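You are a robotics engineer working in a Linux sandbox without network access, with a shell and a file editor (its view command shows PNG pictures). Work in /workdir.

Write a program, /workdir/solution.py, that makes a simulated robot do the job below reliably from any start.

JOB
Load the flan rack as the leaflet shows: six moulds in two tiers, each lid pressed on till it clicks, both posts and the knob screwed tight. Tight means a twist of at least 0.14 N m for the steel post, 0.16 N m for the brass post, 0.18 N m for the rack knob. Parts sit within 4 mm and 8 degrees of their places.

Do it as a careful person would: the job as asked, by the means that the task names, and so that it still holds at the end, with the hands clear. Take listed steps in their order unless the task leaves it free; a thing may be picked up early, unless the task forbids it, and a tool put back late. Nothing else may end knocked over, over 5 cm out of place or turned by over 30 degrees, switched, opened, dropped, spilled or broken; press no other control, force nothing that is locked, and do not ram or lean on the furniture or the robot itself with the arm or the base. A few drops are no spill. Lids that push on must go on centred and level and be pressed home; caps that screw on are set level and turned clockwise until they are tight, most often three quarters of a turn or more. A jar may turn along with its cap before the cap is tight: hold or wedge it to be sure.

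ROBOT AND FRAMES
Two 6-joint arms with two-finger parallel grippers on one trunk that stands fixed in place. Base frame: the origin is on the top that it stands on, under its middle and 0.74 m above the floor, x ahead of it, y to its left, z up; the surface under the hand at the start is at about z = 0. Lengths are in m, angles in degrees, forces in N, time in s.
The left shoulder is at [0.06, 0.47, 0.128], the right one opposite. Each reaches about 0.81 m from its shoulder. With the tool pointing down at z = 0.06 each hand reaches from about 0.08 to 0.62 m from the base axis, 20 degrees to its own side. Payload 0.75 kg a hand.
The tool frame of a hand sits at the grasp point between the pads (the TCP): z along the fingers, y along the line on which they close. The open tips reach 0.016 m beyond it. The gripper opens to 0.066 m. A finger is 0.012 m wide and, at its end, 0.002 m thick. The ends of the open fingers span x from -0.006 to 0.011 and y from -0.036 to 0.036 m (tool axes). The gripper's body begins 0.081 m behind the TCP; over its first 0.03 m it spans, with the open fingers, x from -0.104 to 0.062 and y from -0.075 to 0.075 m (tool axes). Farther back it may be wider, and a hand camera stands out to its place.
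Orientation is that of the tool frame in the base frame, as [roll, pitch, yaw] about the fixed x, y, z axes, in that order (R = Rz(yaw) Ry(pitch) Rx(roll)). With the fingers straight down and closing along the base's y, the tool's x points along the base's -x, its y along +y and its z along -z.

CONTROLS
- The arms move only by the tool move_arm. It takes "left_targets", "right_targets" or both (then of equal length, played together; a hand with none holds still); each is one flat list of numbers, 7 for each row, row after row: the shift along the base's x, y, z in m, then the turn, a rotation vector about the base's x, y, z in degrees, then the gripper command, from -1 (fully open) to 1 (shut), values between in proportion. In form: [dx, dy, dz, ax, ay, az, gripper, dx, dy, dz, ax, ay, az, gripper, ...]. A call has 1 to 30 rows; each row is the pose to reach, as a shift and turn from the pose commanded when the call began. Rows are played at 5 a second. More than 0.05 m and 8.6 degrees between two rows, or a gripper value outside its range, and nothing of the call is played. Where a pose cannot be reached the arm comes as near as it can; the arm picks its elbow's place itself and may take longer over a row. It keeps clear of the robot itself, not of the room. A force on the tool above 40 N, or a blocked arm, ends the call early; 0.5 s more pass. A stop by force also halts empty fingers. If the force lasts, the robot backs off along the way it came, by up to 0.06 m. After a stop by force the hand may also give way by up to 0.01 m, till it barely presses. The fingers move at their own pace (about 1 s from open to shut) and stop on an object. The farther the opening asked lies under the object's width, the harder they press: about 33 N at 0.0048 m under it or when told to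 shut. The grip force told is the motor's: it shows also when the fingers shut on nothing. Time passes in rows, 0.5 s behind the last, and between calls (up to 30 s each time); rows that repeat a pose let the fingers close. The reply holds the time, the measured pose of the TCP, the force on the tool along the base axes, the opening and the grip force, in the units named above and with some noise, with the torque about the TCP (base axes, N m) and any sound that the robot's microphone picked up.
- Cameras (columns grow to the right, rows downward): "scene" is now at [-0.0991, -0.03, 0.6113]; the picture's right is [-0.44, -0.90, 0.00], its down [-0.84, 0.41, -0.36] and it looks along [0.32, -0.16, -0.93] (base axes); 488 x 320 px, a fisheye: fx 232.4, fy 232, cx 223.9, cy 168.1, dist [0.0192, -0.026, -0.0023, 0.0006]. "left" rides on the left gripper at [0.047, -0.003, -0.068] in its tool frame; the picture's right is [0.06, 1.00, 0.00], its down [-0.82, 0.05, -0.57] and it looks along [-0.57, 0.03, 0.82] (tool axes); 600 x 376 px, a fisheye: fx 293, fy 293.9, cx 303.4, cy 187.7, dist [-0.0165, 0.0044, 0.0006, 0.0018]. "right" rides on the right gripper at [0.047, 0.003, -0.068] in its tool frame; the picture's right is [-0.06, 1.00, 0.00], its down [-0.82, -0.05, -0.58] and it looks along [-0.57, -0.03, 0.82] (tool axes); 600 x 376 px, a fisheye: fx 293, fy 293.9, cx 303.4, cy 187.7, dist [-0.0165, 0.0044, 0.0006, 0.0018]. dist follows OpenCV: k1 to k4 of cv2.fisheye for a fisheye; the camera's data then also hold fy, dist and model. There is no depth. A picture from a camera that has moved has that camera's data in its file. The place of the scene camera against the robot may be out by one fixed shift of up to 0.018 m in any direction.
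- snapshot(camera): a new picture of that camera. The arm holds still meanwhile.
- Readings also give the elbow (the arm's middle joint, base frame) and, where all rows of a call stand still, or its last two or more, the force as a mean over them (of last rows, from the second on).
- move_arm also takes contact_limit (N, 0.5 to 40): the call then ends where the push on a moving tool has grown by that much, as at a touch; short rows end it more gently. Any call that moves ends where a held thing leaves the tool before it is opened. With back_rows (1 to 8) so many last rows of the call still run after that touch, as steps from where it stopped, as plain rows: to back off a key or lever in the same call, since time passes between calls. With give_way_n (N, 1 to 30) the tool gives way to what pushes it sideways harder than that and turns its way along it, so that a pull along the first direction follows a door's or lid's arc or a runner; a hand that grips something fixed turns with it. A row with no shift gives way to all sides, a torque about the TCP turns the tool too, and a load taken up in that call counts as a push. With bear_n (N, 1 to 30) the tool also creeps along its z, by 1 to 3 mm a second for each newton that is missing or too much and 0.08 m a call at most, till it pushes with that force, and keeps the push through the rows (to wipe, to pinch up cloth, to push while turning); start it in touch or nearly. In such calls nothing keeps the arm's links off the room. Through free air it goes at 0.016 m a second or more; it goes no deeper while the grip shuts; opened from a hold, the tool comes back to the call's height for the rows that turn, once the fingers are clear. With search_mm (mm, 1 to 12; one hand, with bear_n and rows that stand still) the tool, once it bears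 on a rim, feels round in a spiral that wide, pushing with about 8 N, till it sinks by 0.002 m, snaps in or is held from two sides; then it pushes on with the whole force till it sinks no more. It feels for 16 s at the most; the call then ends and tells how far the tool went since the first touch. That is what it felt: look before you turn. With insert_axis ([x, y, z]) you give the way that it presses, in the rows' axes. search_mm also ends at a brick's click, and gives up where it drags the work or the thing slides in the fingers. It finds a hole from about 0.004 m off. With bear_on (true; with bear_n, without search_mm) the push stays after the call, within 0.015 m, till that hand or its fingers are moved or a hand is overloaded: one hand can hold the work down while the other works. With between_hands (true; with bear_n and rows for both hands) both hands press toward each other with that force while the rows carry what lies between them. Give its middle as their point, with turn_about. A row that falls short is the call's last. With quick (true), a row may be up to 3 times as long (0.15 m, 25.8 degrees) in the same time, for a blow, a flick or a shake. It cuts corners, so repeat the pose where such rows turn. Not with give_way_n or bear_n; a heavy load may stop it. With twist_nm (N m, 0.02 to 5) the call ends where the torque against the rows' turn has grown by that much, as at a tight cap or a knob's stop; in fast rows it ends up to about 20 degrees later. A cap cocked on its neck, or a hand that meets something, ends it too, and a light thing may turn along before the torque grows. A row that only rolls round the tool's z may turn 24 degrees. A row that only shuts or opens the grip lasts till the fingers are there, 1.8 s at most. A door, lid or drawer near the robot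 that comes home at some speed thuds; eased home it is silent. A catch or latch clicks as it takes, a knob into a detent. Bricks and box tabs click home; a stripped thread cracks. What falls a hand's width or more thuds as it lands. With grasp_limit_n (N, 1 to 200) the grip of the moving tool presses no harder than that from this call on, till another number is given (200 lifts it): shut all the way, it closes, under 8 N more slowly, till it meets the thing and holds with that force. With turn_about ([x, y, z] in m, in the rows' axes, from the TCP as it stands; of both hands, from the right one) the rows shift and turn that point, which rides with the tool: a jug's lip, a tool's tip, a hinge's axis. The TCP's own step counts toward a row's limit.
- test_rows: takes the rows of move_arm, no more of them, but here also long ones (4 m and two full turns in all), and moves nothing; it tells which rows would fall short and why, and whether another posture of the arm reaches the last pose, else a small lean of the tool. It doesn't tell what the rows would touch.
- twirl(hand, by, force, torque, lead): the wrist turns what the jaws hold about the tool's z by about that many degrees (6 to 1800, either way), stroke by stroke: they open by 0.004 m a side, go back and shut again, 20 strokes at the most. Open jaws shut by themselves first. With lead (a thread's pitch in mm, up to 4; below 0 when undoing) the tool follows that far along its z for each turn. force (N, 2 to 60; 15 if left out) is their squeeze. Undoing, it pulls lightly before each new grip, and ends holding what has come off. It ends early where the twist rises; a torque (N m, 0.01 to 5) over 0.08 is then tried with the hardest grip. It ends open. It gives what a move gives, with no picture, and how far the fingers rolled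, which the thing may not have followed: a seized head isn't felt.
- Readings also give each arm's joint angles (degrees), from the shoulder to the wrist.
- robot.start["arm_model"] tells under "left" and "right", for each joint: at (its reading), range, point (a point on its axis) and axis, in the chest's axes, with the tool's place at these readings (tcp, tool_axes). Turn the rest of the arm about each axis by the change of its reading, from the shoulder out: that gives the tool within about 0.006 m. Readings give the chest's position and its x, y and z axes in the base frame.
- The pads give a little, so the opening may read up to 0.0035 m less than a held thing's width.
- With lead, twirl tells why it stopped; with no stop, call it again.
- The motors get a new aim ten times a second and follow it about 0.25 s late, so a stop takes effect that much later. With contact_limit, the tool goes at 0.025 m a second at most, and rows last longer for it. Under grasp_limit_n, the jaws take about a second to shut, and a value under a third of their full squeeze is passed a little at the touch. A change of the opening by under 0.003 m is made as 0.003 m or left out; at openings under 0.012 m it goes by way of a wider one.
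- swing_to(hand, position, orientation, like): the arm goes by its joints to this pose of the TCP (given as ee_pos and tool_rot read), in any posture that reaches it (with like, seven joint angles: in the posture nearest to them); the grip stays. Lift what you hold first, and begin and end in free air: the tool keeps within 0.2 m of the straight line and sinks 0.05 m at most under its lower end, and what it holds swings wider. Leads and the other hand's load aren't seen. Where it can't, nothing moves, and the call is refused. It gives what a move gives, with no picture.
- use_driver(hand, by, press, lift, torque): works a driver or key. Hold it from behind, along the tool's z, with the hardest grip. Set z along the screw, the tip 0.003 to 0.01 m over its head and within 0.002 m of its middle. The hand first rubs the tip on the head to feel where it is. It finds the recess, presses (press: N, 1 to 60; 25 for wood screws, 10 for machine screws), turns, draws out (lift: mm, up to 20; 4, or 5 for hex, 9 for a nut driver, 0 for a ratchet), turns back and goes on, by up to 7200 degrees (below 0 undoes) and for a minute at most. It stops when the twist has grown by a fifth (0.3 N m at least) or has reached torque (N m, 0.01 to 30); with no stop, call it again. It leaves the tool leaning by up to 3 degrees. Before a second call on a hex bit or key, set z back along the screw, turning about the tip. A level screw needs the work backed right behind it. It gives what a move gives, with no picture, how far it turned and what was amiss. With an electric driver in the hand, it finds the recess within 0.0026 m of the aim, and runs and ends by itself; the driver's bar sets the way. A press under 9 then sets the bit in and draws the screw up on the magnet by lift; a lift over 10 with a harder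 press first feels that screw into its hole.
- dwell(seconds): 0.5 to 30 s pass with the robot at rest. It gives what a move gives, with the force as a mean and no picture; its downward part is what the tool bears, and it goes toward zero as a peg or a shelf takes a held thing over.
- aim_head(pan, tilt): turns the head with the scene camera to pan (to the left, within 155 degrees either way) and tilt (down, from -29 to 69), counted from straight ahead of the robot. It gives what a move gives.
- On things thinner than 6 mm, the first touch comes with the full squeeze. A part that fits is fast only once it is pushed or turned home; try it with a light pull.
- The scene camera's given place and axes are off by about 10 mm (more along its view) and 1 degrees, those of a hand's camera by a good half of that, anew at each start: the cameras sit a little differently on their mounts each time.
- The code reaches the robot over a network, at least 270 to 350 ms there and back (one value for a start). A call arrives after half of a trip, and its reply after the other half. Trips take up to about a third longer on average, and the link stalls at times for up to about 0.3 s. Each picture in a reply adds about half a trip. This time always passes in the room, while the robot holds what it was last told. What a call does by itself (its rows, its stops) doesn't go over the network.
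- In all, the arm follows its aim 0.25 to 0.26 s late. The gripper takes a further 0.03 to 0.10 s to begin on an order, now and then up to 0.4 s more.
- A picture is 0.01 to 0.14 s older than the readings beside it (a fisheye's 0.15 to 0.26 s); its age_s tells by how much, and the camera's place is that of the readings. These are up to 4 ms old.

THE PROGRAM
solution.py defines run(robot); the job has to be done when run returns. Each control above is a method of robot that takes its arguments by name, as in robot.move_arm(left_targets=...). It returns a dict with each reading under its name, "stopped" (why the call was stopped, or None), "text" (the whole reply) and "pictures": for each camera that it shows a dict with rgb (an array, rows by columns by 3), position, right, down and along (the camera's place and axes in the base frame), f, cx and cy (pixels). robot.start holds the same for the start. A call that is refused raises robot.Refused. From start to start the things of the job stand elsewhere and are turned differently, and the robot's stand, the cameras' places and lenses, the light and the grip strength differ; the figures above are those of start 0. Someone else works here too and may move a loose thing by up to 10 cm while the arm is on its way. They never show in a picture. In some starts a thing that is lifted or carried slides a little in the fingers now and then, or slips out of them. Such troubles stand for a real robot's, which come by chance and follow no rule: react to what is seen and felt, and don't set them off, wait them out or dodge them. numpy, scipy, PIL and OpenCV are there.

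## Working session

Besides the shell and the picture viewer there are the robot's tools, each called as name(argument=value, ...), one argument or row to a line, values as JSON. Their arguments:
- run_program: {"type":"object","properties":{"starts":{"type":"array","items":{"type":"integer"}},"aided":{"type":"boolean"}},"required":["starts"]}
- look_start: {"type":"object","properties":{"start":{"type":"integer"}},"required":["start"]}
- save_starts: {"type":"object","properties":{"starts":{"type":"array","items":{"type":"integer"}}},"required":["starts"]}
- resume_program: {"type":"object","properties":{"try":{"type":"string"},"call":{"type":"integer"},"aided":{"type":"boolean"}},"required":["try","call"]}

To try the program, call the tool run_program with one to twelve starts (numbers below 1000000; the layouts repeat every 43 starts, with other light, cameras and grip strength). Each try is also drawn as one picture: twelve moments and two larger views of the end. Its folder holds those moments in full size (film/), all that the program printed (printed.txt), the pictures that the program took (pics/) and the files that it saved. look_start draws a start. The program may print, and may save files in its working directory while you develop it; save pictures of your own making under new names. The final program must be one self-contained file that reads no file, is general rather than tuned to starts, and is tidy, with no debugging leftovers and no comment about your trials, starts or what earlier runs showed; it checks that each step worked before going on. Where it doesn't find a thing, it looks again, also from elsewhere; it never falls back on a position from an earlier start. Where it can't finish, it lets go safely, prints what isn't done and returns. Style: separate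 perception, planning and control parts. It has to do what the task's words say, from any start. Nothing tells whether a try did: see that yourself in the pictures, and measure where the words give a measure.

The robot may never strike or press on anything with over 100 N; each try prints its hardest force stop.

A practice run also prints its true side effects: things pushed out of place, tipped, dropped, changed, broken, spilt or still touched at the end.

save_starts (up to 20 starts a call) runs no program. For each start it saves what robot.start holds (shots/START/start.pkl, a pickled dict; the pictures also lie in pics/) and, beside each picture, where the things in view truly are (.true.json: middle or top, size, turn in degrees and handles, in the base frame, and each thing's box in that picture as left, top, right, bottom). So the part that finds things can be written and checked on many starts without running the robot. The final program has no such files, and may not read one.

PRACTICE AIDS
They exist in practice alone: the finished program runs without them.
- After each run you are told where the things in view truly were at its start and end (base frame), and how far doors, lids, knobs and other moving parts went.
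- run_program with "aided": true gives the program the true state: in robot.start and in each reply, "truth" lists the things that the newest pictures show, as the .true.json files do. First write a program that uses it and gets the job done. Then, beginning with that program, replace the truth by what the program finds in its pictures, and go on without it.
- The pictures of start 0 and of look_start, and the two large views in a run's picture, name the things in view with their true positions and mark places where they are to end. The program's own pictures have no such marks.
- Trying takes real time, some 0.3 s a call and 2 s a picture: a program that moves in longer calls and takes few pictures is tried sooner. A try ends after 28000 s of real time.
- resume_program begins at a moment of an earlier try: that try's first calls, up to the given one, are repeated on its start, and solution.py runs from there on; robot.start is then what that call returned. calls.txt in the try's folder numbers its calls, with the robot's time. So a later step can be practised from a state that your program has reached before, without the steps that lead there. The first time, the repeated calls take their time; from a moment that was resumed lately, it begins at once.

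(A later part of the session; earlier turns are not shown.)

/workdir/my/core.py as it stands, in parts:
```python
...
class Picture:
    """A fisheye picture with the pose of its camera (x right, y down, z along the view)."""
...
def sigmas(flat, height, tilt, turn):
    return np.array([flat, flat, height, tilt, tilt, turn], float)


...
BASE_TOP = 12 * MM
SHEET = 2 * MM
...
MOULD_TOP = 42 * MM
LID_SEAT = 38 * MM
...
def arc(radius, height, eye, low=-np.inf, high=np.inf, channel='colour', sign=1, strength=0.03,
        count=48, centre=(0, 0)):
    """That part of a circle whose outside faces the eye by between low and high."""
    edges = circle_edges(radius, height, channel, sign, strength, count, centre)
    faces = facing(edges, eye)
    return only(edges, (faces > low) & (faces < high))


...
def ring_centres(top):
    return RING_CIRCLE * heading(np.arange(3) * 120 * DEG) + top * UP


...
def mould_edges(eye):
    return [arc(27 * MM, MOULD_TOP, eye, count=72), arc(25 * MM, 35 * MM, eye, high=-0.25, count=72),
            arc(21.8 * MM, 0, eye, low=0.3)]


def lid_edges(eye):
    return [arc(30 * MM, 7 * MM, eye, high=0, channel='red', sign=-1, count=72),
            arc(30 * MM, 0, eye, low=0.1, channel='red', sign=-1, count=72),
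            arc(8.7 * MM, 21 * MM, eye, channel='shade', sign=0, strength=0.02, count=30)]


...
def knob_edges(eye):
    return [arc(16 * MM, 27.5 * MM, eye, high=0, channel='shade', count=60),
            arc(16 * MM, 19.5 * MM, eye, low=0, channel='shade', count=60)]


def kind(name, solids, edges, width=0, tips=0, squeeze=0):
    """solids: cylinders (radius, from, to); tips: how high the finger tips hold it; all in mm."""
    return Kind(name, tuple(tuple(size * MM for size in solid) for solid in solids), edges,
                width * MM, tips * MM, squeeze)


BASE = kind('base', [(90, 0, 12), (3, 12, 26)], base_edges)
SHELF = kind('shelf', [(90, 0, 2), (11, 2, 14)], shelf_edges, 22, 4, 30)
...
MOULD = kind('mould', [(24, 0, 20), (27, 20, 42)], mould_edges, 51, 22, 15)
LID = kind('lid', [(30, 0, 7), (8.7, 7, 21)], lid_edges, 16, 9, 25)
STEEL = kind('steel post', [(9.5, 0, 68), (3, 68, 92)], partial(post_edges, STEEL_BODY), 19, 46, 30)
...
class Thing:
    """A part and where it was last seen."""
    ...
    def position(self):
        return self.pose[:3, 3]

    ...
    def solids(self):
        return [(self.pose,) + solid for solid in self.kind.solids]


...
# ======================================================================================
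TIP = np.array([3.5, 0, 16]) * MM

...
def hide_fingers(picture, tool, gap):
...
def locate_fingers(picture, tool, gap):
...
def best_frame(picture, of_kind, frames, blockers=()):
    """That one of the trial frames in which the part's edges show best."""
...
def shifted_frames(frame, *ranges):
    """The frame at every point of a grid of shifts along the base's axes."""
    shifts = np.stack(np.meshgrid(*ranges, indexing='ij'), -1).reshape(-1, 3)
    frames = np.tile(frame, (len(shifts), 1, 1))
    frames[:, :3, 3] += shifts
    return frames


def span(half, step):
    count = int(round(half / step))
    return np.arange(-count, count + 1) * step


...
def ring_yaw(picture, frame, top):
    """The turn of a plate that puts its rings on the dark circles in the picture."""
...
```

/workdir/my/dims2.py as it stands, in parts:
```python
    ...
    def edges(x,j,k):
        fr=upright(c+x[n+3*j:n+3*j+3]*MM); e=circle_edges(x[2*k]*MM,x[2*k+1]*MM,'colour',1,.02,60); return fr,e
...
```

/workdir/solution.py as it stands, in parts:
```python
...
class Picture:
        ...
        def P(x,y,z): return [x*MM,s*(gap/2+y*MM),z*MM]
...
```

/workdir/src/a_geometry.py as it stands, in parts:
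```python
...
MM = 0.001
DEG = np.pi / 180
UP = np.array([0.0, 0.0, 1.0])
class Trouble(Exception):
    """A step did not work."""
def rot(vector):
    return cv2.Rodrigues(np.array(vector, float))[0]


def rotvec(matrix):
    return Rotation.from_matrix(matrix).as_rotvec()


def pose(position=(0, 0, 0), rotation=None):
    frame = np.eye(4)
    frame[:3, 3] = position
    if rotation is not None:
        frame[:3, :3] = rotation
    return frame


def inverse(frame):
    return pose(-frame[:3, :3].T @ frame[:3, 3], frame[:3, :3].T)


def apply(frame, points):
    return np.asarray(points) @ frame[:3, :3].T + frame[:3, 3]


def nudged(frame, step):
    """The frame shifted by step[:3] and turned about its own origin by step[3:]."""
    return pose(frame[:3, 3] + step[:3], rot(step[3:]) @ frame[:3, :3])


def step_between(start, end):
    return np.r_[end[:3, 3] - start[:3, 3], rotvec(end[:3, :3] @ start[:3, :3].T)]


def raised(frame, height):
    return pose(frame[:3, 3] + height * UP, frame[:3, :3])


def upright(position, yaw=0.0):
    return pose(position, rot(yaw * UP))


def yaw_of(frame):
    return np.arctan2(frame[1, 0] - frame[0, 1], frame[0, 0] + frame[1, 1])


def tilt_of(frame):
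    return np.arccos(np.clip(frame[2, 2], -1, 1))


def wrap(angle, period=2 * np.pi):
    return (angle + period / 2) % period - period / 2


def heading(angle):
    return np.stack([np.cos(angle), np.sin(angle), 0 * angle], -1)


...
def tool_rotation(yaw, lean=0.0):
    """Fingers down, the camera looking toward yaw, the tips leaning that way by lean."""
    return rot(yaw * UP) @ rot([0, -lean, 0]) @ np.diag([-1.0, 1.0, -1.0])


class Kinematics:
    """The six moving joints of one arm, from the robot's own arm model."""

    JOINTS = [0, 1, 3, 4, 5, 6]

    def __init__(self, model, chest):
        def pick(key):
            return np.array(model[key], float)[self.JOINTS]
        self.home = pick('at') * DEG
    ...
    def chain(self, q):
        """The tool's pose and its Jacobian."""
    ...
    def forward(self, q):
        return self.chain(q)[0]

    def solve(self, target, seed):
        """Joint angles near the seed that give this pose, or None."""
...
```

View /workdir/my/a.png

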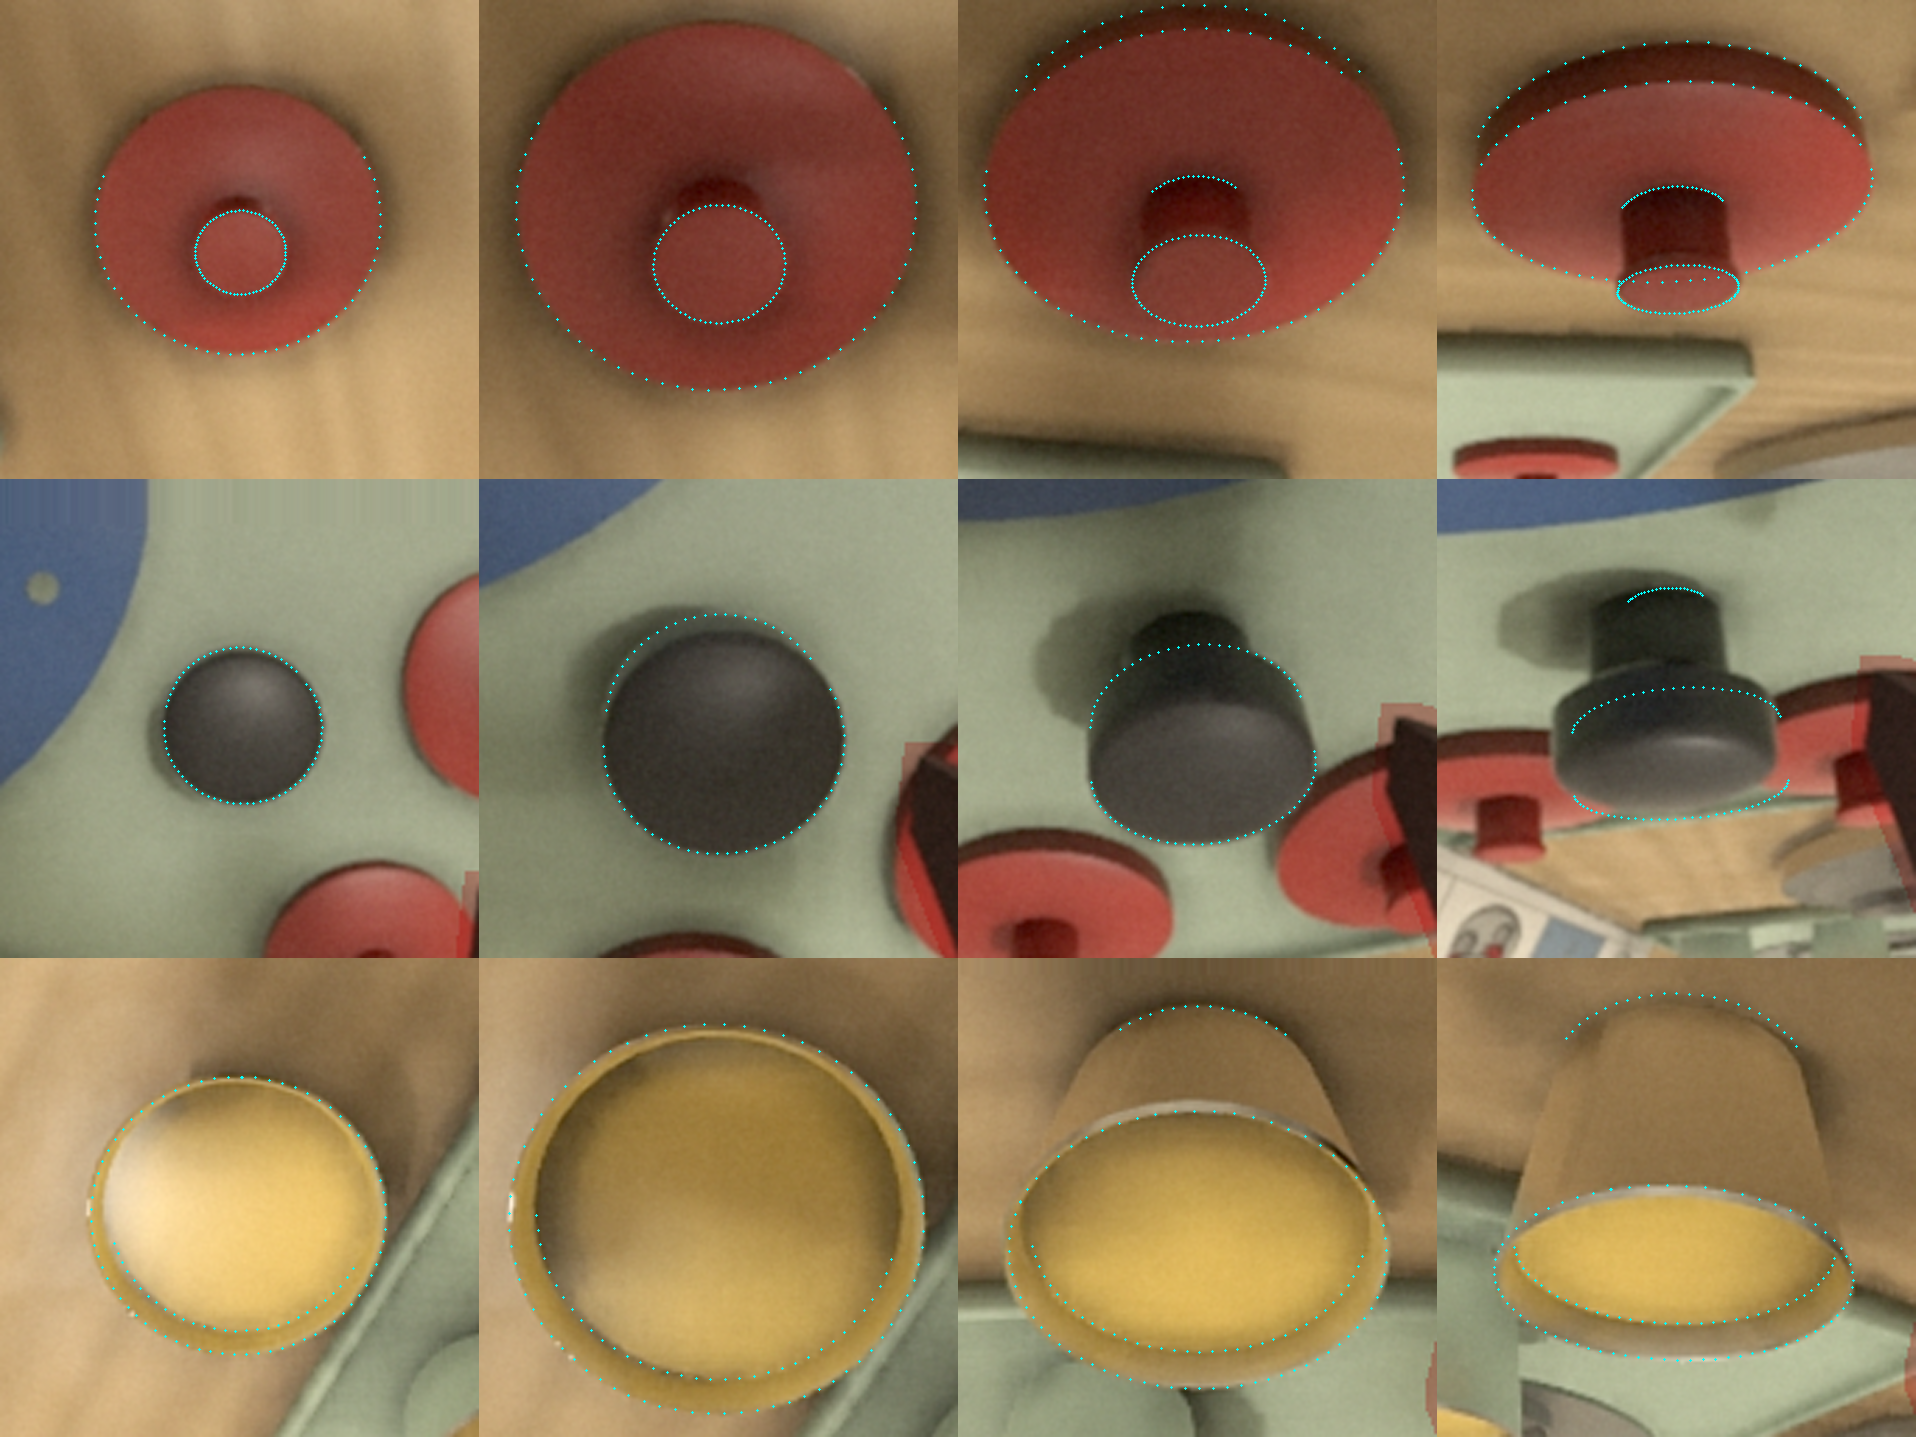

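```bash
cd /workdir && python my/stiff.py runs/004_start1 runs/004_start2; python - <<'EOF'
import pickle
L=pickle.load(open('/workdir/runs/004_start1/log.pkl','rb'))
from collections import Counter
print(Counter(l['kind'] for l in L))
for l in L:
    if l['kind']=='swing': print(l['r']['text'][:900]); print(l['p'], l['r'][l['h']+'_ee_pos']); break
for l in L[::-1]:
    if l['kind']=='go': print(l['r']['text'][:1500]); print(l['r'].keys()); break
EOF
cat dev/e1.py dev/x0.py
```

```text
1 0 deg/Nm,const [ 0.377  0.007] 0.154 | deg/Nm, deg/m [ 0.376  0.   ] 0.154 | f,c [ 0.206  0.025] 0.06 lever 0.0
1 1 deg/Nm,const [-0.082  0.922] 0.503 | deg/Nm, deg/m [-0.079  1.974] 0.508 | f,c [ 0.608  1.068] 0.188 lever 0.465
1 2 deg/Nm,const [ 0.169  0.488] 0.193 | deg/Nm, deg/m [ 0.17   1.723] 0.189 | f,c [ 0.513  0.59 ] 0.214 lever 0.283
1 3 deg/Nm,const [ 0.065 -0.06 ] 0.11 | deg/Nm, deg/m [ 0.11   3.316] 0.104 | f,c [ 0.082 -0.033] 0.13 lever 0.001
1 4 deg/Nm,const [-0.048  0.102] 0.189 | deg/Nm, deg/m [-0.03   0.484] 0.189 | f,c [ 0.135  0.009] 0.182 lever -0.006
1 5 deg/Nm,const [ 3.31   0.117] 0.163 | deg/Nm, deg/m [    3.225  5978.356] 0.164 | f,c [ 0.417  0.025] 0.158 lever 0.0
2 0 deg/Nm,const [ 0.511 -0.022] 0.21 | deg/Nm, deg/m [ 0.506  0.   ] 0.21 | f,c [ 0.325 -0.011] 0.146 lever 0.0
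2 1 deg/Nm,const [-0.027  0.772] 0.526 | deg/Nm, deg/m [-0.024  1.662] 0.529 | f,c [ 0.584  1.045] 0.235 lever 0.463
2 2 deg/Nm,const [ 0.159  0.667] 0.261 | deg/Nm, deg/m [ 0.16   2.339] 0.268 | f,c [ 0.366  0.7  ] 0.247 lever 0.283
2 3 deg/Nm,const [ 0.178  0.049] 0.139 | deg/Nm, deg/m [ 0.095  6.909] 0.128 | f,c [ 0.081 -0.023] 0.156 lever 0.001
2 4 deg/Nm,const [-0.04  -0.095] 0.201 | deg/Nm, deg/m [-0.053  5.868] 0.196 | f,c [ 0.13  -0.071] 0.192 lever -0.005
2 5 deg/Nm,const [ 2.982 -0.052] 0.159 | deg/Nm, deg/m [    3.001 -3606.657] 0.156 | f,c [ 0.307 -0.049] 0.183 lever -0.0
Counter({'go': 68, 'snap': 50, 'swing': 2, 'start': 1})
t: 1.4
left_ee_pos: [0.3018, 0.401, 0.2462]
left_tool_rot: [179.5, -1.0, 179.9]
left_contact_force: [5.4, -1.1, 2.8]
left_wrist_torque: [0.0, 0.12, -0.1]
left_finger_gap: 0.0659
left_grip_force: 0.1
left_joint angles: [16.1, -19.5, 0.0, 106.7, -0.2, 94.0, 16.0]
left_elbow: [0.017, 0.4819, 0.431]
right_ee_pos: [0.3058, -0.3847, 0.2926]
right_tool_rot: [-179.7, -0.9, -179.8]
right_contact_force: [0.1, 1.4, 0.6]
right_wrist_torque: [0.0, -0.1, -0.02]
right_finger_gap: 0.0659
right_grip_force: 0.0
right_joint angles: [19.1, -16.9, 0.0, 95.4, 0.0, 102.5, 18.9]
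right_elbow: [0.0311, -0.4802, 0.4318]
chest position: [-0.0001, -0.0002, 0.1279]
chest axes: [[1.0, 0.0, 0.0], [0.0, 1.0, 0.0], [0.0, 0.0, 1.0]]
head pan, tilt: [-18.3, 60.4]
[0.3  0.4  0.25] [0.3018, 0.401, 0.2462]
t: 151.1
left_ee_pos: [0.3225, 0.1301, 0.1556]
left_tool_rot: [-179.1, 49.4, 90.4]
left_contact_force: [0.3, -0.3, 3.1]
left_mean force: [0.1, -0.56, 2.92]
left_wrist_torque: [0.05, 0.05, -0.05]
left_finger_gap: 0.0659
left_grip_force: 0.0
left_joint angles: [35.4, 0.3, 0.0, 118.0, 59.3, 46.6, -91.9]
left_elbow: [0.1101, 0.4348, 0.428]
right_ee_pos: [0.3176, -0.082, 0.1236]
right_tool_rot: [-178.3, -1.3, -179.7]
right_contact_force: [2.6, 4.0, -0.6]
right_mean force: [2.56, 3.39, -1.53]
right_wrist_torque: [-0.13, -0.03, 0.12]
right_finger_gap: 0.0203
right_grip_force: 0.1
right_joint angles: [56.4, 24.3, 0.0, 75.9, 0.2, 81.9, 56.0]
right_elbow: [0.1591, -0.3218, 0.3768]
right joints allow a turn about the tool's z of: [110.0, -230.0]
chest position: [-0.0001, -0.0002, 0.1279]
chest axes: [[1.0, 0.0, 0.0], [0.0, 1.0, 0.0], [0.0, 0.0, 1.0]]
head pan, tilt: [-18.3, 60.4]
dict_keys(['stopped', 'text', 't', 'left_ee_pos', 'left_tool_rot', 'left_contact_force', 'left_mean force', 'left_wrist_torque', 'left_finger_gap', 'left_grip_force', 'left_joint angles', 'left_elbow', 'right_ee_pos', 'right_tool_rot', 'right_contact_force', 'right_mean force', 'right_wrist_torque', 'right_finger_gap', 'right_grip_force', 'right_joint angles', 'right_elbow', "right joints allow a turn about the tool's z of", 'chest position', 'chest axes', 'head pan, tilt', 'truth', 'pictures'])
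def run(robot):
    x=X(robot); rng=np.random.default_rng(1)
    b=np.array(x.truth('flan rack base')[0]['centre']); b[2]=0
    x.swing('left',[0.3,0.4,0.25],ori(0))
    x.swing('right',[0.3,-0.3,0.22],ori(20))
    az=np.degrees(np.arctan2(b[1]+0.47,b[0]-0.06))
    def at(yaw,pitch,z,off):
        return b+Rz(yaw)@np.array([off[0],off[1],0])+[0,0,z], ori(yaw,pitch)
    for i in range(22):
        yaw=az+rng.uniform(-1,1)*(30 if i<10 else 110)
        pitch=rng.uniform(-10,15); z=rng.uniform(0.07,0.17)
        p,R=at(yaw,pitch,z,rng.uniform(-0.02,0.02,2)+[-0.02,0])
        x.go('right',[*x.cmd['right'][0][:2],max(0.12,x.cmd['right'][0][2])]) if False else None
        p0,R0=x.cmd['right']
        if np.linalg.norm(Rot.from_matrix(R@R0.T).as_rotvec(degrees=True))>100: x.go('right',b+[0,0,0.15],ori(az))
        x.go('right',p,R); x.snap('right','wide')
    p,R=at(az,0,0.09,[-0.01,0]); x.go('right',p+[0,0,0.04],R); x.go('right',p,R); x.snap('right','fr')
    for ax in range(3):
        for d in (1,2,4,8,7,6,4,0,-8,0):
            q=p.copy(); q[ax]+=d*0.001
            x.go('right',q,R)
            if d in (8,4,-8,0): x.snap('right','fr')
    for g in (-0.5,0,0.5,1,-1):
        x.go('right',p,R,g=g,hold=4); x.snap('right','grip')
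    x.go('right',p+[0,0,0.05],ori(90))
    x.go('left',[0.3,0.2,0.2],ori(-90,20)); x.go('left',[b[0],0.13,0.16],ori(-90,50)); x.snap('left','body')
    x.go('right',p+[0,0,0.05],ori(0)); x.snap('left','body')
    x.go('right',p+[0,0,0.05],ori(0),g=0.4,hold=4); x.snap('left','body')
    robot.aim_head(pan=0,tilt=69); x.snap('scene')
    x.save()
import numpy as np, json, pickle
from scipy.spatial.transform import Rotation as Rot
def R_of(rpy): return Rot.from_euler('xyz', rpy, degrees=True).as_matrix()
DOWN = np.diag([-1.,1.,-1.])
def Rz(a): return Rot.from_euler('z',a,degrees=True).as_matrix()
def Ry(a): return Rot.from_euler('y',a,degrees=True).as_matrix()
def Rx(a): return Rot.from_euler('x',a,degrees=True).as_matrix()
def ori(yaw=0, pitch=0, roll=0): return Rz(yaw)@Ry(-pitch)@Rx(roll)@DOWN
class X:
    def __init__(s,robot):
        s.robot=robot; st=robot.start; s.last=st
        s.cmd={h:[np.array(st[h+'_ee_pos']), R_of(st[h+'_tool_rot'])] for h in ('left','right')}
        s.g={'left':-1,'right':-1}
        s.log=[dict(kind='start',r=st)]
    def swing(s,h,p,R):
        r=s.robot.swing_to(hand=h,position=[float(x) for x in p],orientation=[float(x) for x in Rot.from_matrix(R).as_euler('xyz',degrees=True)])
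        s.cmd[h]=[np.array(p,float),R]; s.last=r
        s.log.append(dict(kind='swing',h=h,p=np.array(p,float),R=R,r=r)); return r
    def go(s,h,p,R=None,g=None,hold=1,step=0.04,**kw):
        p=np.array(p,float); p0,R0=s.cmd[h]
        if R is None: R=R0
        if g is not None: s.g[h]=g
        rv=Rot.from_matrix(R@R0.T).as_rotvec(degrees=True)
        n=int(np.ceil(max(np.linalg.norm(p-p0)/step,np.linalg.norm(rv)/8,1)))
        rows=[]
        for i in range(1,n+1): rows+=list((p-p0)*i/n)+list(rv*i/n)+[s.g[h]]
        rows+=rows[-7:]*hold
        r=s.robot.move_arm(**{h+'_targets':[float(x) for x in rows]},**kw)
        s.cmd[h]=[p,R]; s.last=r
        s.log.append(dict(kind='go',h=h,p=p,R=R,g=s.g[h],r=r,kw=kw))
        ex=[l for l in r['text'].split('\n') if ':' not in l or 'reach' in l]
        if r['stopped'] or ex: print('GO',h,p.round(3),r['stopped'],ex)
        if any('reach' in l for l in ex): s.cmd[h]=[np.array(r[h+'_ee_pos']),R_of(r[h+'_tool_rot'])]
        return r
    def snap(s,c,tag=''):
        r=s.robot.snapshot(camera=c)
        s.log.append(dict(kind='snap',c=c,tag=tag,r=r,last=s.last,g=dict(s.g))); return r
    def save(s): pickle.dump(s.log,open('log.pkl','wb'))
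    def truth(s,name): return [t for t in s.robot.start['truth'] if t['name']==name]
```

```bash
cd /workdir && python - <<'EOF'
s=open('src/c_parts.py').read()
s=s.replace('''    return [arc(27 * MM, MOULD_TOP, eye, count=72), arc(25 * MM, 35 * MM, eye, high=-0.25, count=72),
            arc(21.8 * MM, 0, eye, low=0.3)]''','''    return [arc(26.8 * MM, MOULD_TOP, eye, count=72), arc(24.7 * MM, 35.8 * MM, eye, high=-0.2, count=72),
            arc(22 * MM, 0, eye, low=0.3)]''')
s=s.replace('''    return [arc(30 * MM, 7 * MM, eye, high=0, channel='red', sign=-1, count=72),
            arc(30 * MM, 0, eye, low=0.1, channel='red', sign=-1, count=72),
            arc(8.7 * MM, 21 * MM, eye, channel='shade', sign=0, strength=0.02, count=30)]''','''    return [arc(29.8 * MM, 6 * MM, eye, high=0, channel='red', sign=-1, count=72),
            arc(29.8 * MM, 0, eye, low=0.02, channel='red', sign=-1, count=72),
            arc(8.6 * MM, 20.7 * MM, eye, channel='shade', sign=0, strength=0.02, count=30)]''')
s=s.replace('''    return [arc(16 * MM, 27.5 * MM, eye, high=0, channel='shade', count=60),
            arc(16 * MM, 19.5 * MM, eye, low=0, channel='shade', count=60)]''','''    return [arc(15.9 * MM, 28 * MM, eye, high=0.45, channel='shade', count=60)]''')
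s=s.replace("TIP = np.array([3.5, 0, 16]) * MM","TIP = np.array([2.5, 0, 16]) * MM")
open('src/c_parts.py','w').write(s)
EOF
cat > src/e_arm.py <<'EOF'


# ======================================================================================
# Control: one arm
# ======================================================================================
FULL_GAP = 66 * MM


class Arm:
    """Moves one arm, allowing for its joints' friction and sag and for errors in its readings."""

    FRICTION = np.array([0.25, 0.64, 0.5, 0.08, 0.15, 0.4]) * DEG
    SAG = np.array([0, 2.3, 2.1, 0, 0, 0]) * DEG

    def __init__(self, robot, side):
        self.robot, self.side = robot, side
        self.kin = Kinematics(robot.start['arm_model'][side], np.array(robot.start['chest position']))
        self.offsets = np.zeros(6)
        self.read(robot.start)
        self.mount = inverse(self.tool) @ Picture(robot.start['pictures'][side]).pose
        self.grip = -1.0
        self.held = self.hold = None
        self.guess_aim()

    def read(self, reply):
        def value(name):
            return np.array(reply[self.side + '_' + name], float)
        seed = value('joint angles')[Kinematics.JOINTS] * DEG
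        turn = Rotation.from_euler('xyz', value('tool_rot'), degrees=True).as_matrix()
        exact = self.kin.solve(pose(value('ee_pos'), turn), seed)
        self.q = seed if exact is None or np.abs(exact - seed).max() > 0.3 * DEG else exact
        self.gap, self.force = float(value('finger_gap')), value('contact_force')
        return reply

    @property
    def tool(self):
        return self.kin.forward(self.q + self.offsets)

    def sag(self, q):
        return -self.kin.chain(q)[1][2] * self.SAG

    def lag(self):
        return self.aim + self.sag(self.q) - self.q

    def guess_aim(self):
        """After a call that moved the motors' aim by itself, take it to lie where the arm rests."""
        self.aim, self.bias, self.aim_known = self.q - self.sag(self.q), np.zeros(6), False

    def fix_aim(self):
        """In free air, give the motors a known aim again."""
        if not self.aim_known:
            self.aim = self.q - self.sag(self.q)
            target = self.kin.forward(self.aim)
            angles = Rotation.from_matrix(target[:3, :3]).as_euler('xyz', degrees=True)
            self.read(self.robot.swing_to(hand=self.side, position=target[:3, 3].tolist(),
                                          orientation=angles.tolist()))
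            self.bias, self.aim_known = np.zeros(6), True

    def azimuth(self, point):
        return np.arctan2(point[1] - self.kin.shoulder[1], point[0] - self.kin.shoulder[0])

    def roll(self, tool):
        """How far the camera looks away from the direction in which the arm reaches."""
        return wrap(tool_yaw(tool) - self.azimuth(tool[:3, 3]))

    def posture(self, tool, seed=None):
        """The joint readings for this pose, or None if it is out of reach."""
        if seed is None:
            turn = self.azimuth(tool[:3, 3])
            seed = np.array([turn, 10 * DEG, 80 * DEG, 0, 85 * DEG, -self.roll(tool)])
        q = self.kin.solve(tool, seed + self.offsets)
        if q is None:
            return None
        q = q - self.offsets
        inside = np.all((q > self.kin.low + 3 * DEG) & (q < self.kin.high - 3 * DEG))
        return q if inside and q[2] > 22 * DEG else None

    def play(self, aims, **options):
        start = self.kin.forward(self.aim)
        steps = [step_between(start, self.kin.forward(aim)) for aim in aims]
        rows = np.array([[*step[:3], *step[3:] / DEG, self.grip] for step in steps])
        reply = self.read(self.robot.move_arm(**{self.side + '_targets': rows.ravel().tolist()}, **options))
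        self.aim = aims[-1]
        self.bias = np.clip(self.bias, self.lag() - self.FRICTION, self.lag() + self.FRICTION)
        if reply['stopped'] or 'out of reach' in reply['text']:
            self.guess_aim()
        return reply

    def track(self, postures, share=1.0, slack=0.02 * DEG):
        """Lead each joint through the postures, its aim running ahead by what friction takes."""
        lead, last, aims = self.lag() - self.bias, self.q, []
        for q in postures:
            moves = np.abs(q - last) > slack
            lead = np.where(moves, lead + share * (np.sign(q - last) * self.FRICTION - lead), lead)
            last = np.where(moves, q, last)
            aims.append(last - self.sag(last) + self.bias + lead)
        start, before = self.q, ([self.q] + postures)[-2]
        reply = self.play(aims)
        if reply['stopped']:
            raise Trouble('the %s arm was stopped: %s' % (self.side, reply['stopped']))
        return start, before

    def path(self, start, end, pace):
        """Poses along a straight line, the hand turning the way round that the wrist allows."""
        turn = self.roll(end) - self.roll(start) + wrap(self.azimuth(end[:3, 3]) - self.azimuth(start[:3, 3]))
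        shift = end[:3, 3] - start[:3, 3]
        rest = rotvec(rot(-turn * UP) @ end[:3, :3] @ start[:3, :3].T)
        count = int(np.ceil(max(np.linalg.norm(shift) / pace,
                                np.hypot(turn, np.linalg.norm(rest)) / (6.5 * DEG), 1e-3)))
        parts = np.arange(1, count + 1) / count
        if count > 1:
            parts = np.r_[parts[:-1], 1 - 0.4 / count, 1 - 0.1 / count, 1]
        return [pose(start[:3, 3] + part * shift,
                     rot(part * turn * UP) @ rot(part * rest) @ start[:3, :3]) for part in parts]

    def move(self, *targets, pace=30 * MM):
        postures = [self.q]
        for start, end in zip((self.tool,) + targets, targets):
            for tool in self.path(start, end, pace):
                postures.append(self.posture(tool, postures[-1]))
                if postures[-1] is None:
                    raise Trouble('the %s arm cannot reach there' % self.side)
        for first in range(1, len(postures), 29):
            stretch = postures[first:first + 29]
            start, _ = self.track(stretch + stretch[-1:])
            last_step = stretch[-1] - ([start] * 4 + stretch)[-4]
            sure = (np.abs(last_step) > 0.25 * DEG) & (np.abs(self.q - start) > 0.15 * DEG)
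            self.bias = np.where(sure, self.lag() - np.sign(last_step) * self.FRICTION, self.bias)

    def settle(self, target, tolerance=0.8 * MM, tries=4):
        """Nudge the joints till the tool is over the target; gives what is left."""
        for _ in range(tries):
            miss = step_between(self.tool, target)
            if np.hypot(*miss[:2]) < tolerance and abs(miss[2]) < 2 * tolerance:
                break
            self.track([self.posture(target, self.q)] * 2, share=0.7, slack=0.05 * DEG)
        return step_between(self.tool, target)

    def set_gap(self, gap, squeeze=None):
        self.grip = float(np.clip(1 - 2 * gap / FULL_GAP, -1, 1))
        return self.play([self.aim] * 2, **({'grasp_limit_n': squeeze} if squeeze else {}))

    def look(self):
        picture = Picture(self.robot.snapshot(camera=self.side)['pictures'][self.side])
        picture.pose = self.tool @ self.mount
        hide_fingers(picture, self.tool, self.gap)
        return picture
EOF
python - <<'EOF'
s=open('/workdir/src/a_geometry.py').read()
s=s.replace('''class Kinematics:''','''def tool_yaw(tool):
    return yaw_of(tool[:3, :3] @ tool_rotation(0))


class Kinematics:''')
open('/workdir/src/a_geometry.py','w').write(s)
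EOF
cat > dev/harness.py <<'EOF'


# ---- dev harness ----
import pickle, traceback, os, time, re
LOG = []
def note(kind, **kw): LOG.append(dict(kind=kind, **kw))
_PLAIN = re.compile(r"^(t|(left|right)_[a-z_ ]+|chest \w+|head pan, tilt|(left|right) joints allow.*?):")
class Recorder:
    def __init__(s, robot, past=(), start=None):
        s.robot, s.past, s.n = robot, list(past), 0
        s.start = start or robot.start
        s.Refused = getattr(robot, 'Refused', Exception)
        note('start', r=s.start)
    def __getattr__(s, name):
        def call(**kw):
            s.n += 1
            if s.past:
                l = s.past.pop(0)
                assert l['name'] == name, ('replay differs', s.n, l['name'], name)
                r = l['r']
            else:
                r = getattr(s.robot, name)(**kw)
                ex = [l for l in r['text'].split('\n') if l.strip() and not _PLAIN.match(l)] if name != 'snapshot' else []
                if ex or r.get('stopped'): print('   #%d %s: %s %s' % (s.n, name, r.get('stopped') or '', ' | '.join(ex)[:400]))
            note('call', name=name, kw=kw, r=r, n=s.n)
            return r
        return call
_locate = locate
def locate(picture, of_kind, guess, sigma, blockers=(), **kw):
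    f = _locate(picture, of_kind, guess, sigma, blockers, **kw)
    note('fit', n=REC.n, name=of_kind.name, guess=guess, fit=tuple(f), cam=picture.pose.copy(), shot=getattr(picture, 'shot', None), hand=getattr(picture, 'hand', None), sigma=sigma, blockers=list(blockers))
    return f
_look = Arm.look
def _l(self):
    p = _look(self); p.shot = REC.n; p.hand = (self.side, self.tool, self.gap); return p
Arm.look = _l
np.set_printoptions(precision=1, suppress=True, linewidth=200, sign=' ')
_job = run
def run(robot):
    global REC
    past, start = (), None
    if RESUME:
        L = pickle.load(open('/workdir/runs/%s/log.pkl' % RESUME[0], 'rb'))
        past, start = [l for l in L if l['kind'] == 'call'][:RESUME[1]], L[0]['r']
    REC = Recorder(robot, past, start)
    try: _job(REC)
    except Exception: print(traceback.format_exc()[-1500:])
    finally: pickle.dump(LOG, open('log.pkl', 'wb'))
EOF
cat > dev/e3.py <<'EOF'

RESUME = None
def say(*a): print('#%d'%REC.n, *[np.round(x,2) if isinstance(x,(float,np.floating)) else x for x in a])
def grasp_pose(part, kind, yaw, lean=0.0):
    R = tool_rotation(yaw, lean)
    return pose(apply(part, kind.tips * UP) - R @ TIP, R)

def calibrate(arm, thing, top):
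    centre = thing.position.copy(); az = arm.azimuth(centre); obs = []; yaw = None
    rim = thing.kind._replace(edges=lambda eye: thing.kind.edges(eye)[:1])
    for i, (dy, lean, z) in enumerate(((0, 8, .14), (70, 0, .13), (-70, 0, .13), (0, -10, .12), (0, 20, .13))):
        y = az + dy * DEG
        arm.move(pose(centre + z * UP - .02 * heading(y), tool_rotation(y, lean * DEG)))
        p = arm.look()
        if i == 0:
            p.hidden[:] = 0
            F = locate_fingers(p, arm.tool, arm.gap); arm.mount = inverse(F.pose) @ p.pose
            p.pose = arm.tool @ arm.mount; hide_fingers(p, arm.tool, arm.gap)
        g = best_frame(p, rim, shifted_frames(upright(centre), span(.12, .003), span(.12, .003), [0])) if i == 0 else upright(centre)
        if i == 0: centre = g[:3, 3].copy()
        f = locate(p, rim, g, sigmas(.02, .01, 5 * DEG, 1e-6), reaches=(20, 12, 6, 3))
        y = ring_yaw(p, f.pose, top); yaw = y if yaw is None else yaw; y = yaw + wrap(y - yaw, 120 * DEG)
        f = locate(p, thing.kind, f.pose @ upright([0, 0, 0], y), sigmas(.02, .01, 5 * DEG, 5 * DEG))
        obs.append((arm.q.copy(), inverse(f.pose) @ p.pose)); say('cal', i, f.support)
    m0 = arm.mount
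    def res(x):
        M = nudged(m0, x[6:12]); B = upright(centre + x[12:15], yaw + x[15])
        return np.concatenate([step_between(arm.kin.forward(q + x[:6]) @ M, B @ rel) / sigmas(.3 * MM, .3 * MM, .1 * DEG, .1 * DEG) for q, rel in obs] + [x / np.r_[np.array([.6, .6, .6, 2, 2, 2]) * DEG, [.2 * MM] * 3, [.15 * DEG, .4 * DEG, .15 * DEG], .03, .03, .001, 1]])
    x = least_squares(res, np.zeros(16)).x
    arm.offsets = x[:6]; arm.mount = nudged(m0, x[6:12])
    say('offsets', (x[:6] / DEG).round(2), 'rms', np.sqrt(np.mean(res(x) ** 2)))
    thing.pose = upright(centre + x[12:15], yaw + x[15])

def travel(arm, T, z=.16):
    up = lambda P: raised(P, max(0, z - P[2, 3]))
    arm.move(*([up(arm.tool)] if arm.tool[2, 3] < z - .003 else []), up(T), *([T] if T[2, 3] < z - .001 else []))

def see_loose(arm, thing, half):
    p = arm.look()
    st = .001 if half < .03 else .002
    g = best_frame(p, thing.kind, shifted_frames(thing.pose, span(half, st), span(half, st), [0]))
    f = locate(p, thing.kind, g, sigmas(.003, .002, .4 * DEG, 1e-6 if thing.kind is not SHELF else 3 * DEG))
    say(' see', thing.kind.name, f.support, (f.pose[:3, 3] - thing.position) / MM)
    thing.pose = upright(f.pose[:3, 3], yaw_of(f.pose))

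def see_held(arm, p=None, tag=''):
    p = p or arm.look(); k = arm.held.kind
    g = arm.tool @ arm.hold
    g2 = best_frame(p, k, shifted_frames(g, span(.004, .001), span(.004, .001), span(.004, .001)))
    f = locate(p, k, g2, sigmas(.003, .003, 3 * DEG, 1e-6 if k is not SHELF else 3 * DEG))
    new = inverse(arm.tool) @ f.pose; d = step_between(arm.hold, new)
    say(' held', tag, k.name, f.support, 'change', d[:3] / MM, d[3:] / DEG, 'at', new[:3, 3] / MM, 'tilt', tilt_of(f.pose) / DEG, 'sd', f.spread[:3] / MM, f.spread[3:5] / DEG, 'gap', arm.gap / MM)
    arm.hold = new
    return p

def pick(arm, thing, yaw, lean=0., z=.16):
    k = thing.kind; over = k.solids[-1][2] - k.tips
    G = lambda h: raised(grasp_pose(thing.pose, k, yaw, lean), h)
    arm.grip = -1.
    travel(arm, G(over + .04), z); see_loose(arm, thing, .025)
    arm.grip = 1 - min(k.width + .024, .066) / .033
    arm.move(G(over + .008)); see_loose(arm, thing, .004)
    arm.move(G(over + .002), pace=.01); e = arm.settle(G(over + .002))
    arm.move(G(0), pace=.01); e = arm.settle(G(0), 1.2 * MM, 2)
    hold = inverse(arm.tool) @ thing.pose
    r = arm.set_gap(0, k.squeeze); arm.set_gap(0)
    say(' grasp', k.name, 'miss', e[:3] / MM, 'gap', arm.gap / MM, r[arm.side + '_grip_force'], 'moved', step_between(G(0), arm.tool)[:3] / MM)
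    hold[:3, 3] -= apply(hold, k.tips * UP)[1] * np.array([0, 1, 0])
    arm.held, arm.hold = thing, hold
    arm.move(raised(arm.tool, .03), pace=.012); see_held(arm, tag='lift')

def carry_pose(arm, part, yaw):
    T = part @ inverse(arm.hold)
    return part @ upright([0, 0, 0], wrap(yaw - tool_yaw(T))) @ inverse(arm.hold)

def let_go(arm, rise):
    k = arm.held.kind; arm.held.pose = arm.tool @ arm.hold; arm.held = None
    arm.set_gap(min(k.width + .016, .066))
    arm.move(raised(arm.tool, rise), pace=.012); arm.fix_aim()

def stage(arm, spot, yaw, z=.16):
    T = carry_pose(arm, upright(spot), yaw)
    travel(arm, raised(T, .015), z); see_held(arm, tag='stage'); T = carry_pose(arm, upright(spot), yaw)
    arm.move(raised(T, .004), pace=.006); f0 = arm.force
    arm.move(raised(T, -.003), pace=.002); say(' down', step_between(T, arm.tool)[:3] / MM, arm.force - f0)
    th = arm.held; let_go(arm, th.kind.solids[-1][2] - th.kind.tips + .015); th.pose = upright(spot); see_loose(arm, th, .005)

def see_plate(arm, plate, rack, p):
    bl = [s for t in rack if t is not plate and t.position[2] > plate.position[2] for s in t.solids()]
    if arm.held: bl += Thing(arm.held.kind, arm.tool @ arm.hold).solids()
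    f = locate(p, plate.kind, plate.pose, sigmas(.004, .003, .5 * DEG, 2 * DEG), bl, reaches=(8, 4, 3, 2, 2))
    d = step_between(plate.pose, f.pose)
    say(' plate', f.support, d[:3] / MM, d[3:] / DEG, 'sd', f.spread[:3] / MM)
    M = f.pose @ inverse(plate.pose)
    for t in rack: t.pose = M @ t.pose

def hover(arm, plate, rack, rel, yaw, h, z=.16):
    travel(arm, raised(carry_pose(arm, plate.pose @ rel, yaw), h), z)
    p = see_held(arm, tag='hover'); see_plate(arm, plate, rack, p)
    return carry_pose(arm, plate.pose @ rel, yaw)

def tangent_yaw(arm, plate, rel):
    at = (plate.pose @ rel)[:3, 3]; az = arm.azimuth(at); d = at - plate.position
    return az + wrap(np.arctan2(d[1], d[0]) - az, np.pi)

def run(robot):
    tr = lambda n, k: [Thing(k, upright([*t['centre'][:2], t['foot_top_z'][0]])) for t in robot.start['truth'] if t['name'] == n]
    L, R = Arm(robot, 'left'), Arm(robot, 'right')
    base, shelf, steel = tr('flan rack base', BASE)[0], tr('rack shelf', SHELF)[0], tr('steel post', STEEL)[0]
    moulds = sorted(tr('flan mould', MOULD), key=lambda t: t.position[0]); lids = sorted(tr('mould lid', LID), key=lambda t: t.position[0])
    L.fix_aim(); R.fix_aim()
    calibrate(L, shelf, SHEET); calibrate(R, base, BASE_TOP)
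    rack = [base]; spot = np.array([.15, .03, 0]); parkL = pose([.22, .3, .17], tool_rotation(-.8)); parkR = pose([.28, -.3, .17], tool_rotation(.6))
    travel(R, parkR)
    for k in range(3):
        m = moulds[k]
        pick(L, m, L.azimuth(m.position)); stage(L, spot, -60 * DEG); travel(L, parkL)
        pick(R, m, 60 * DEG)
        rel = pose(ring_centres(BASE_TOP)[k]); yaw = tangent_yaw(R, base, rel)
        T = hover(R, base, rack, rel, yaw, .025)
        R.move(raised(T, .011), pace=.006); e = R.settle(raised(T, .011)); f0 = R.force
        R.move(raised(T, -.002), pace=.003); say(' in ring', e[:3] / MM, step_between(T, R.tool)[:3] / MM, R.force - f0)
        see_held(R, tag='down'); let_go(R, .045); m.pose = base.pose @ rel; rack.append(m)
        p = R.look(); see_plate(R, base, rack, p)
        f = locate(p, MOULD, m.pose, sigmas(.002, .002, 1 * DEG, 1e-6)); say(' mould at', f.support, (inverse(m.pose) @ f.pose)[:3, 3] / MM, tilt_of(f.pose) / DEG)
        m.pose = m.pose @ pose((inverse(m.pose) @ f.pose)[:3, 3] * [1, 1, 0])
        travel(R, parkR)
    for k in range(3):
        l = lids[k]; pick(R, l, R.azimuth(l.position) if l.position[0] > .2 else 0.)
        rel = inverse(base.pose) @ moulds[k].pose @ pose(LID_SEAT * UP); yaw = tangent_yaw(R, base, rel)
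        T = hover(R, base, rack, rel, yaw, .025)
        R.move(raised(T, .007), pace=.006); e = R.settle(raised(T, .007)); say(' over', e[:3] / MM); f0 = R.force
        def tell(tag, r): say('  ', tag, step_between(T, R.tool)[:3] / MM, step_between(T, R.tool)[3:] / DEG, 'F', R.force - f0, 'gap', R.gap / MM)
        R.move(raised(T, .001), pace=.002); tell('touch', None)
        if k == 0:
            a0 = R.aim
            for d in range(3, 40, 3):
                r = R.play([R.kin.solve(raised(R.kin.forward(a0), -d * MM), a0)] * 2); tell(d, r)
                if 'click' in r['text'] or r['stopped'] or R.force[2] - f0[2] > 30: break
            see_held(R, tag='pressed'); R.play([a0] * 2); tell('eased', None)
        else:
            for n in (6, 12, 20, 28):
                r = R.play([R.aim] * 8, bear_n=n, insert_axis=[0, 0, -1]); R.guess_aim(); tell(n, r)
                if 'click' in r['text'] or r['stopped']: break
            see_held(R, tag='pressed')
        let_go(R, .04); l.pose = base.pose @ rel; rack.append(l)
        p = R.look(); see_plate(R, base, rack, p)
        f = locate(p, LID, l.pose, sigmas(.002, .003, 2 * DEG, 1e-6)); say(' lid at', f.support, (inverse(l.pose) @ f.pose)[:3, 3] / MM, tilt_of(f.pose) / DEG)
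    travel(R, parkR)
    pick(L, steel, L.azimuth(steel.position), z=.18); stage(L, spot, -60 * DEG, z=.18); travel(L, parkL)
    pick(R, steel, 60 * DEG, z=.18)
    rel = pose(BASE_TOP * UP); yaw = R.azimuth(base.position)
    T = hover(R, base, rack, rel, yaw, .03, z=.18)
    R.move(raised(T, .018), pace=.006); e = R.settle(raised(T, .018)); say(' over', e[:3] / MM); f0 = R.force
    p = see_held(R, tag='over'); see_plate(R, base, rack, p)
    for h in (.013, .009, .005):
        R.move(raised(T, h), pace=.002); tell(h, None)
    see_held(R, tag='on stud')
EOF
cat > my/build.sh <<'EOF'
cd /workdir; cat src/[a-e]_*.py "$@" dev/harness.py > solution.py; cat src/[a-e]_*.py > my/core.py; python -c "import ast;ast.parse(open('solution.py').read())"
EOF
sh my/build.sh dev/e3.py; python - <<'EOF'
import sys,pickle; sys.path.insert(0,'/workdir/my')
from core import *
np.set_printoptions(precision=2,suppress=True)
class Rb: start=pickle.load(open('/workdir/shots/1/start.pkl','rb'))
for side in('left','right'):
    a=Arm(Rb,side); print(a.q/DEG,a.azimuth(a.tool[:3,3])/DEG,a.roll(a.tool)/DEG,a.posture(a.tool)/DEG)
    for yaw in (-150,-60,60,150):
        T=pose([.3,.2 if side=='left' else -.2,.1],tool_rotation(yaw*DEG,.2)); q=a.posture(T); print(yaw,tool_yaw(T)/DEG,a.azimuth(T[:3,3])/DEG,a.roll(T)/DEG,None if q is None else q/DEG)
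EOF
```

```text
[  0.27  -2.66  82.    -0.1  101.72   0.1 ] -0.20414086836236403 0.1032681813553194 [  0.27  -2.66  82.    -0.1  101.72   0.1 ]
-150 -150.0 -48.333524486606386 -101.66647551339362 None
-60 -59.99999999999999 -48.333524486606386 -11.666475513393602 [ 46.92  -1.12 117.49   3.23  52.56 -14.85]
60 59.99999999999999 -48.333524486606386 108.33352448660636 [ 54.07   8.06 105.69 -11.    71.3  118.02]
150 150.0 -48.333524486606386 -161.66647551339364 None
[ 19.16 -16.96  95.41  -0.   102.45  18.91] 19.151884301995633 -18.94978974760632 [ 19.16 -16.96  95.41  -0.   102.45  18.91]
-150 -150.0 48.375675166327696 161.62432483367232 [  46.6    12.13   99.98    3.3    78.86 -164.4 ]
-60 -59.99999999999999 48.375675166327696 -108.3756751663277 [ 54.12   8.08 105.67 -10.99  71.3  118.07]
60 59.99999999999999 48.375675166327696 11.624324833672299 [ 46.95  -1.07 117.42   3.23  52.57 -14.8 ]
150 150.0 48.375675166327696 101.62432483367232 [  42.39    7.35  106.65   11.59   69.88 -112.02]
```

```bash
cd /workdir && python - <<'EOF'
s=open('src/e_arm.py').read()
s=s.replace('''            turn = self.azimuth(tool[:3, 3])
            seed = np.array([turn, 10 * DEG, 80 * DEG, 0, 85 * DEG, -self.roll(tool)])
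''','''            way = np.sign(self.kin.axes[0, 2])
            seed = np.array([way * self.azimuth(tool[:3, 3]), 10 * DEG, 80 * DEG, 0, 85 * DEG,
                             -way * self.roll(tool)])
''')
open('src/e_arm.py','w').write(s)
EOF
sh my/build.sh dev/e3.py
```

```text
(no output)
```

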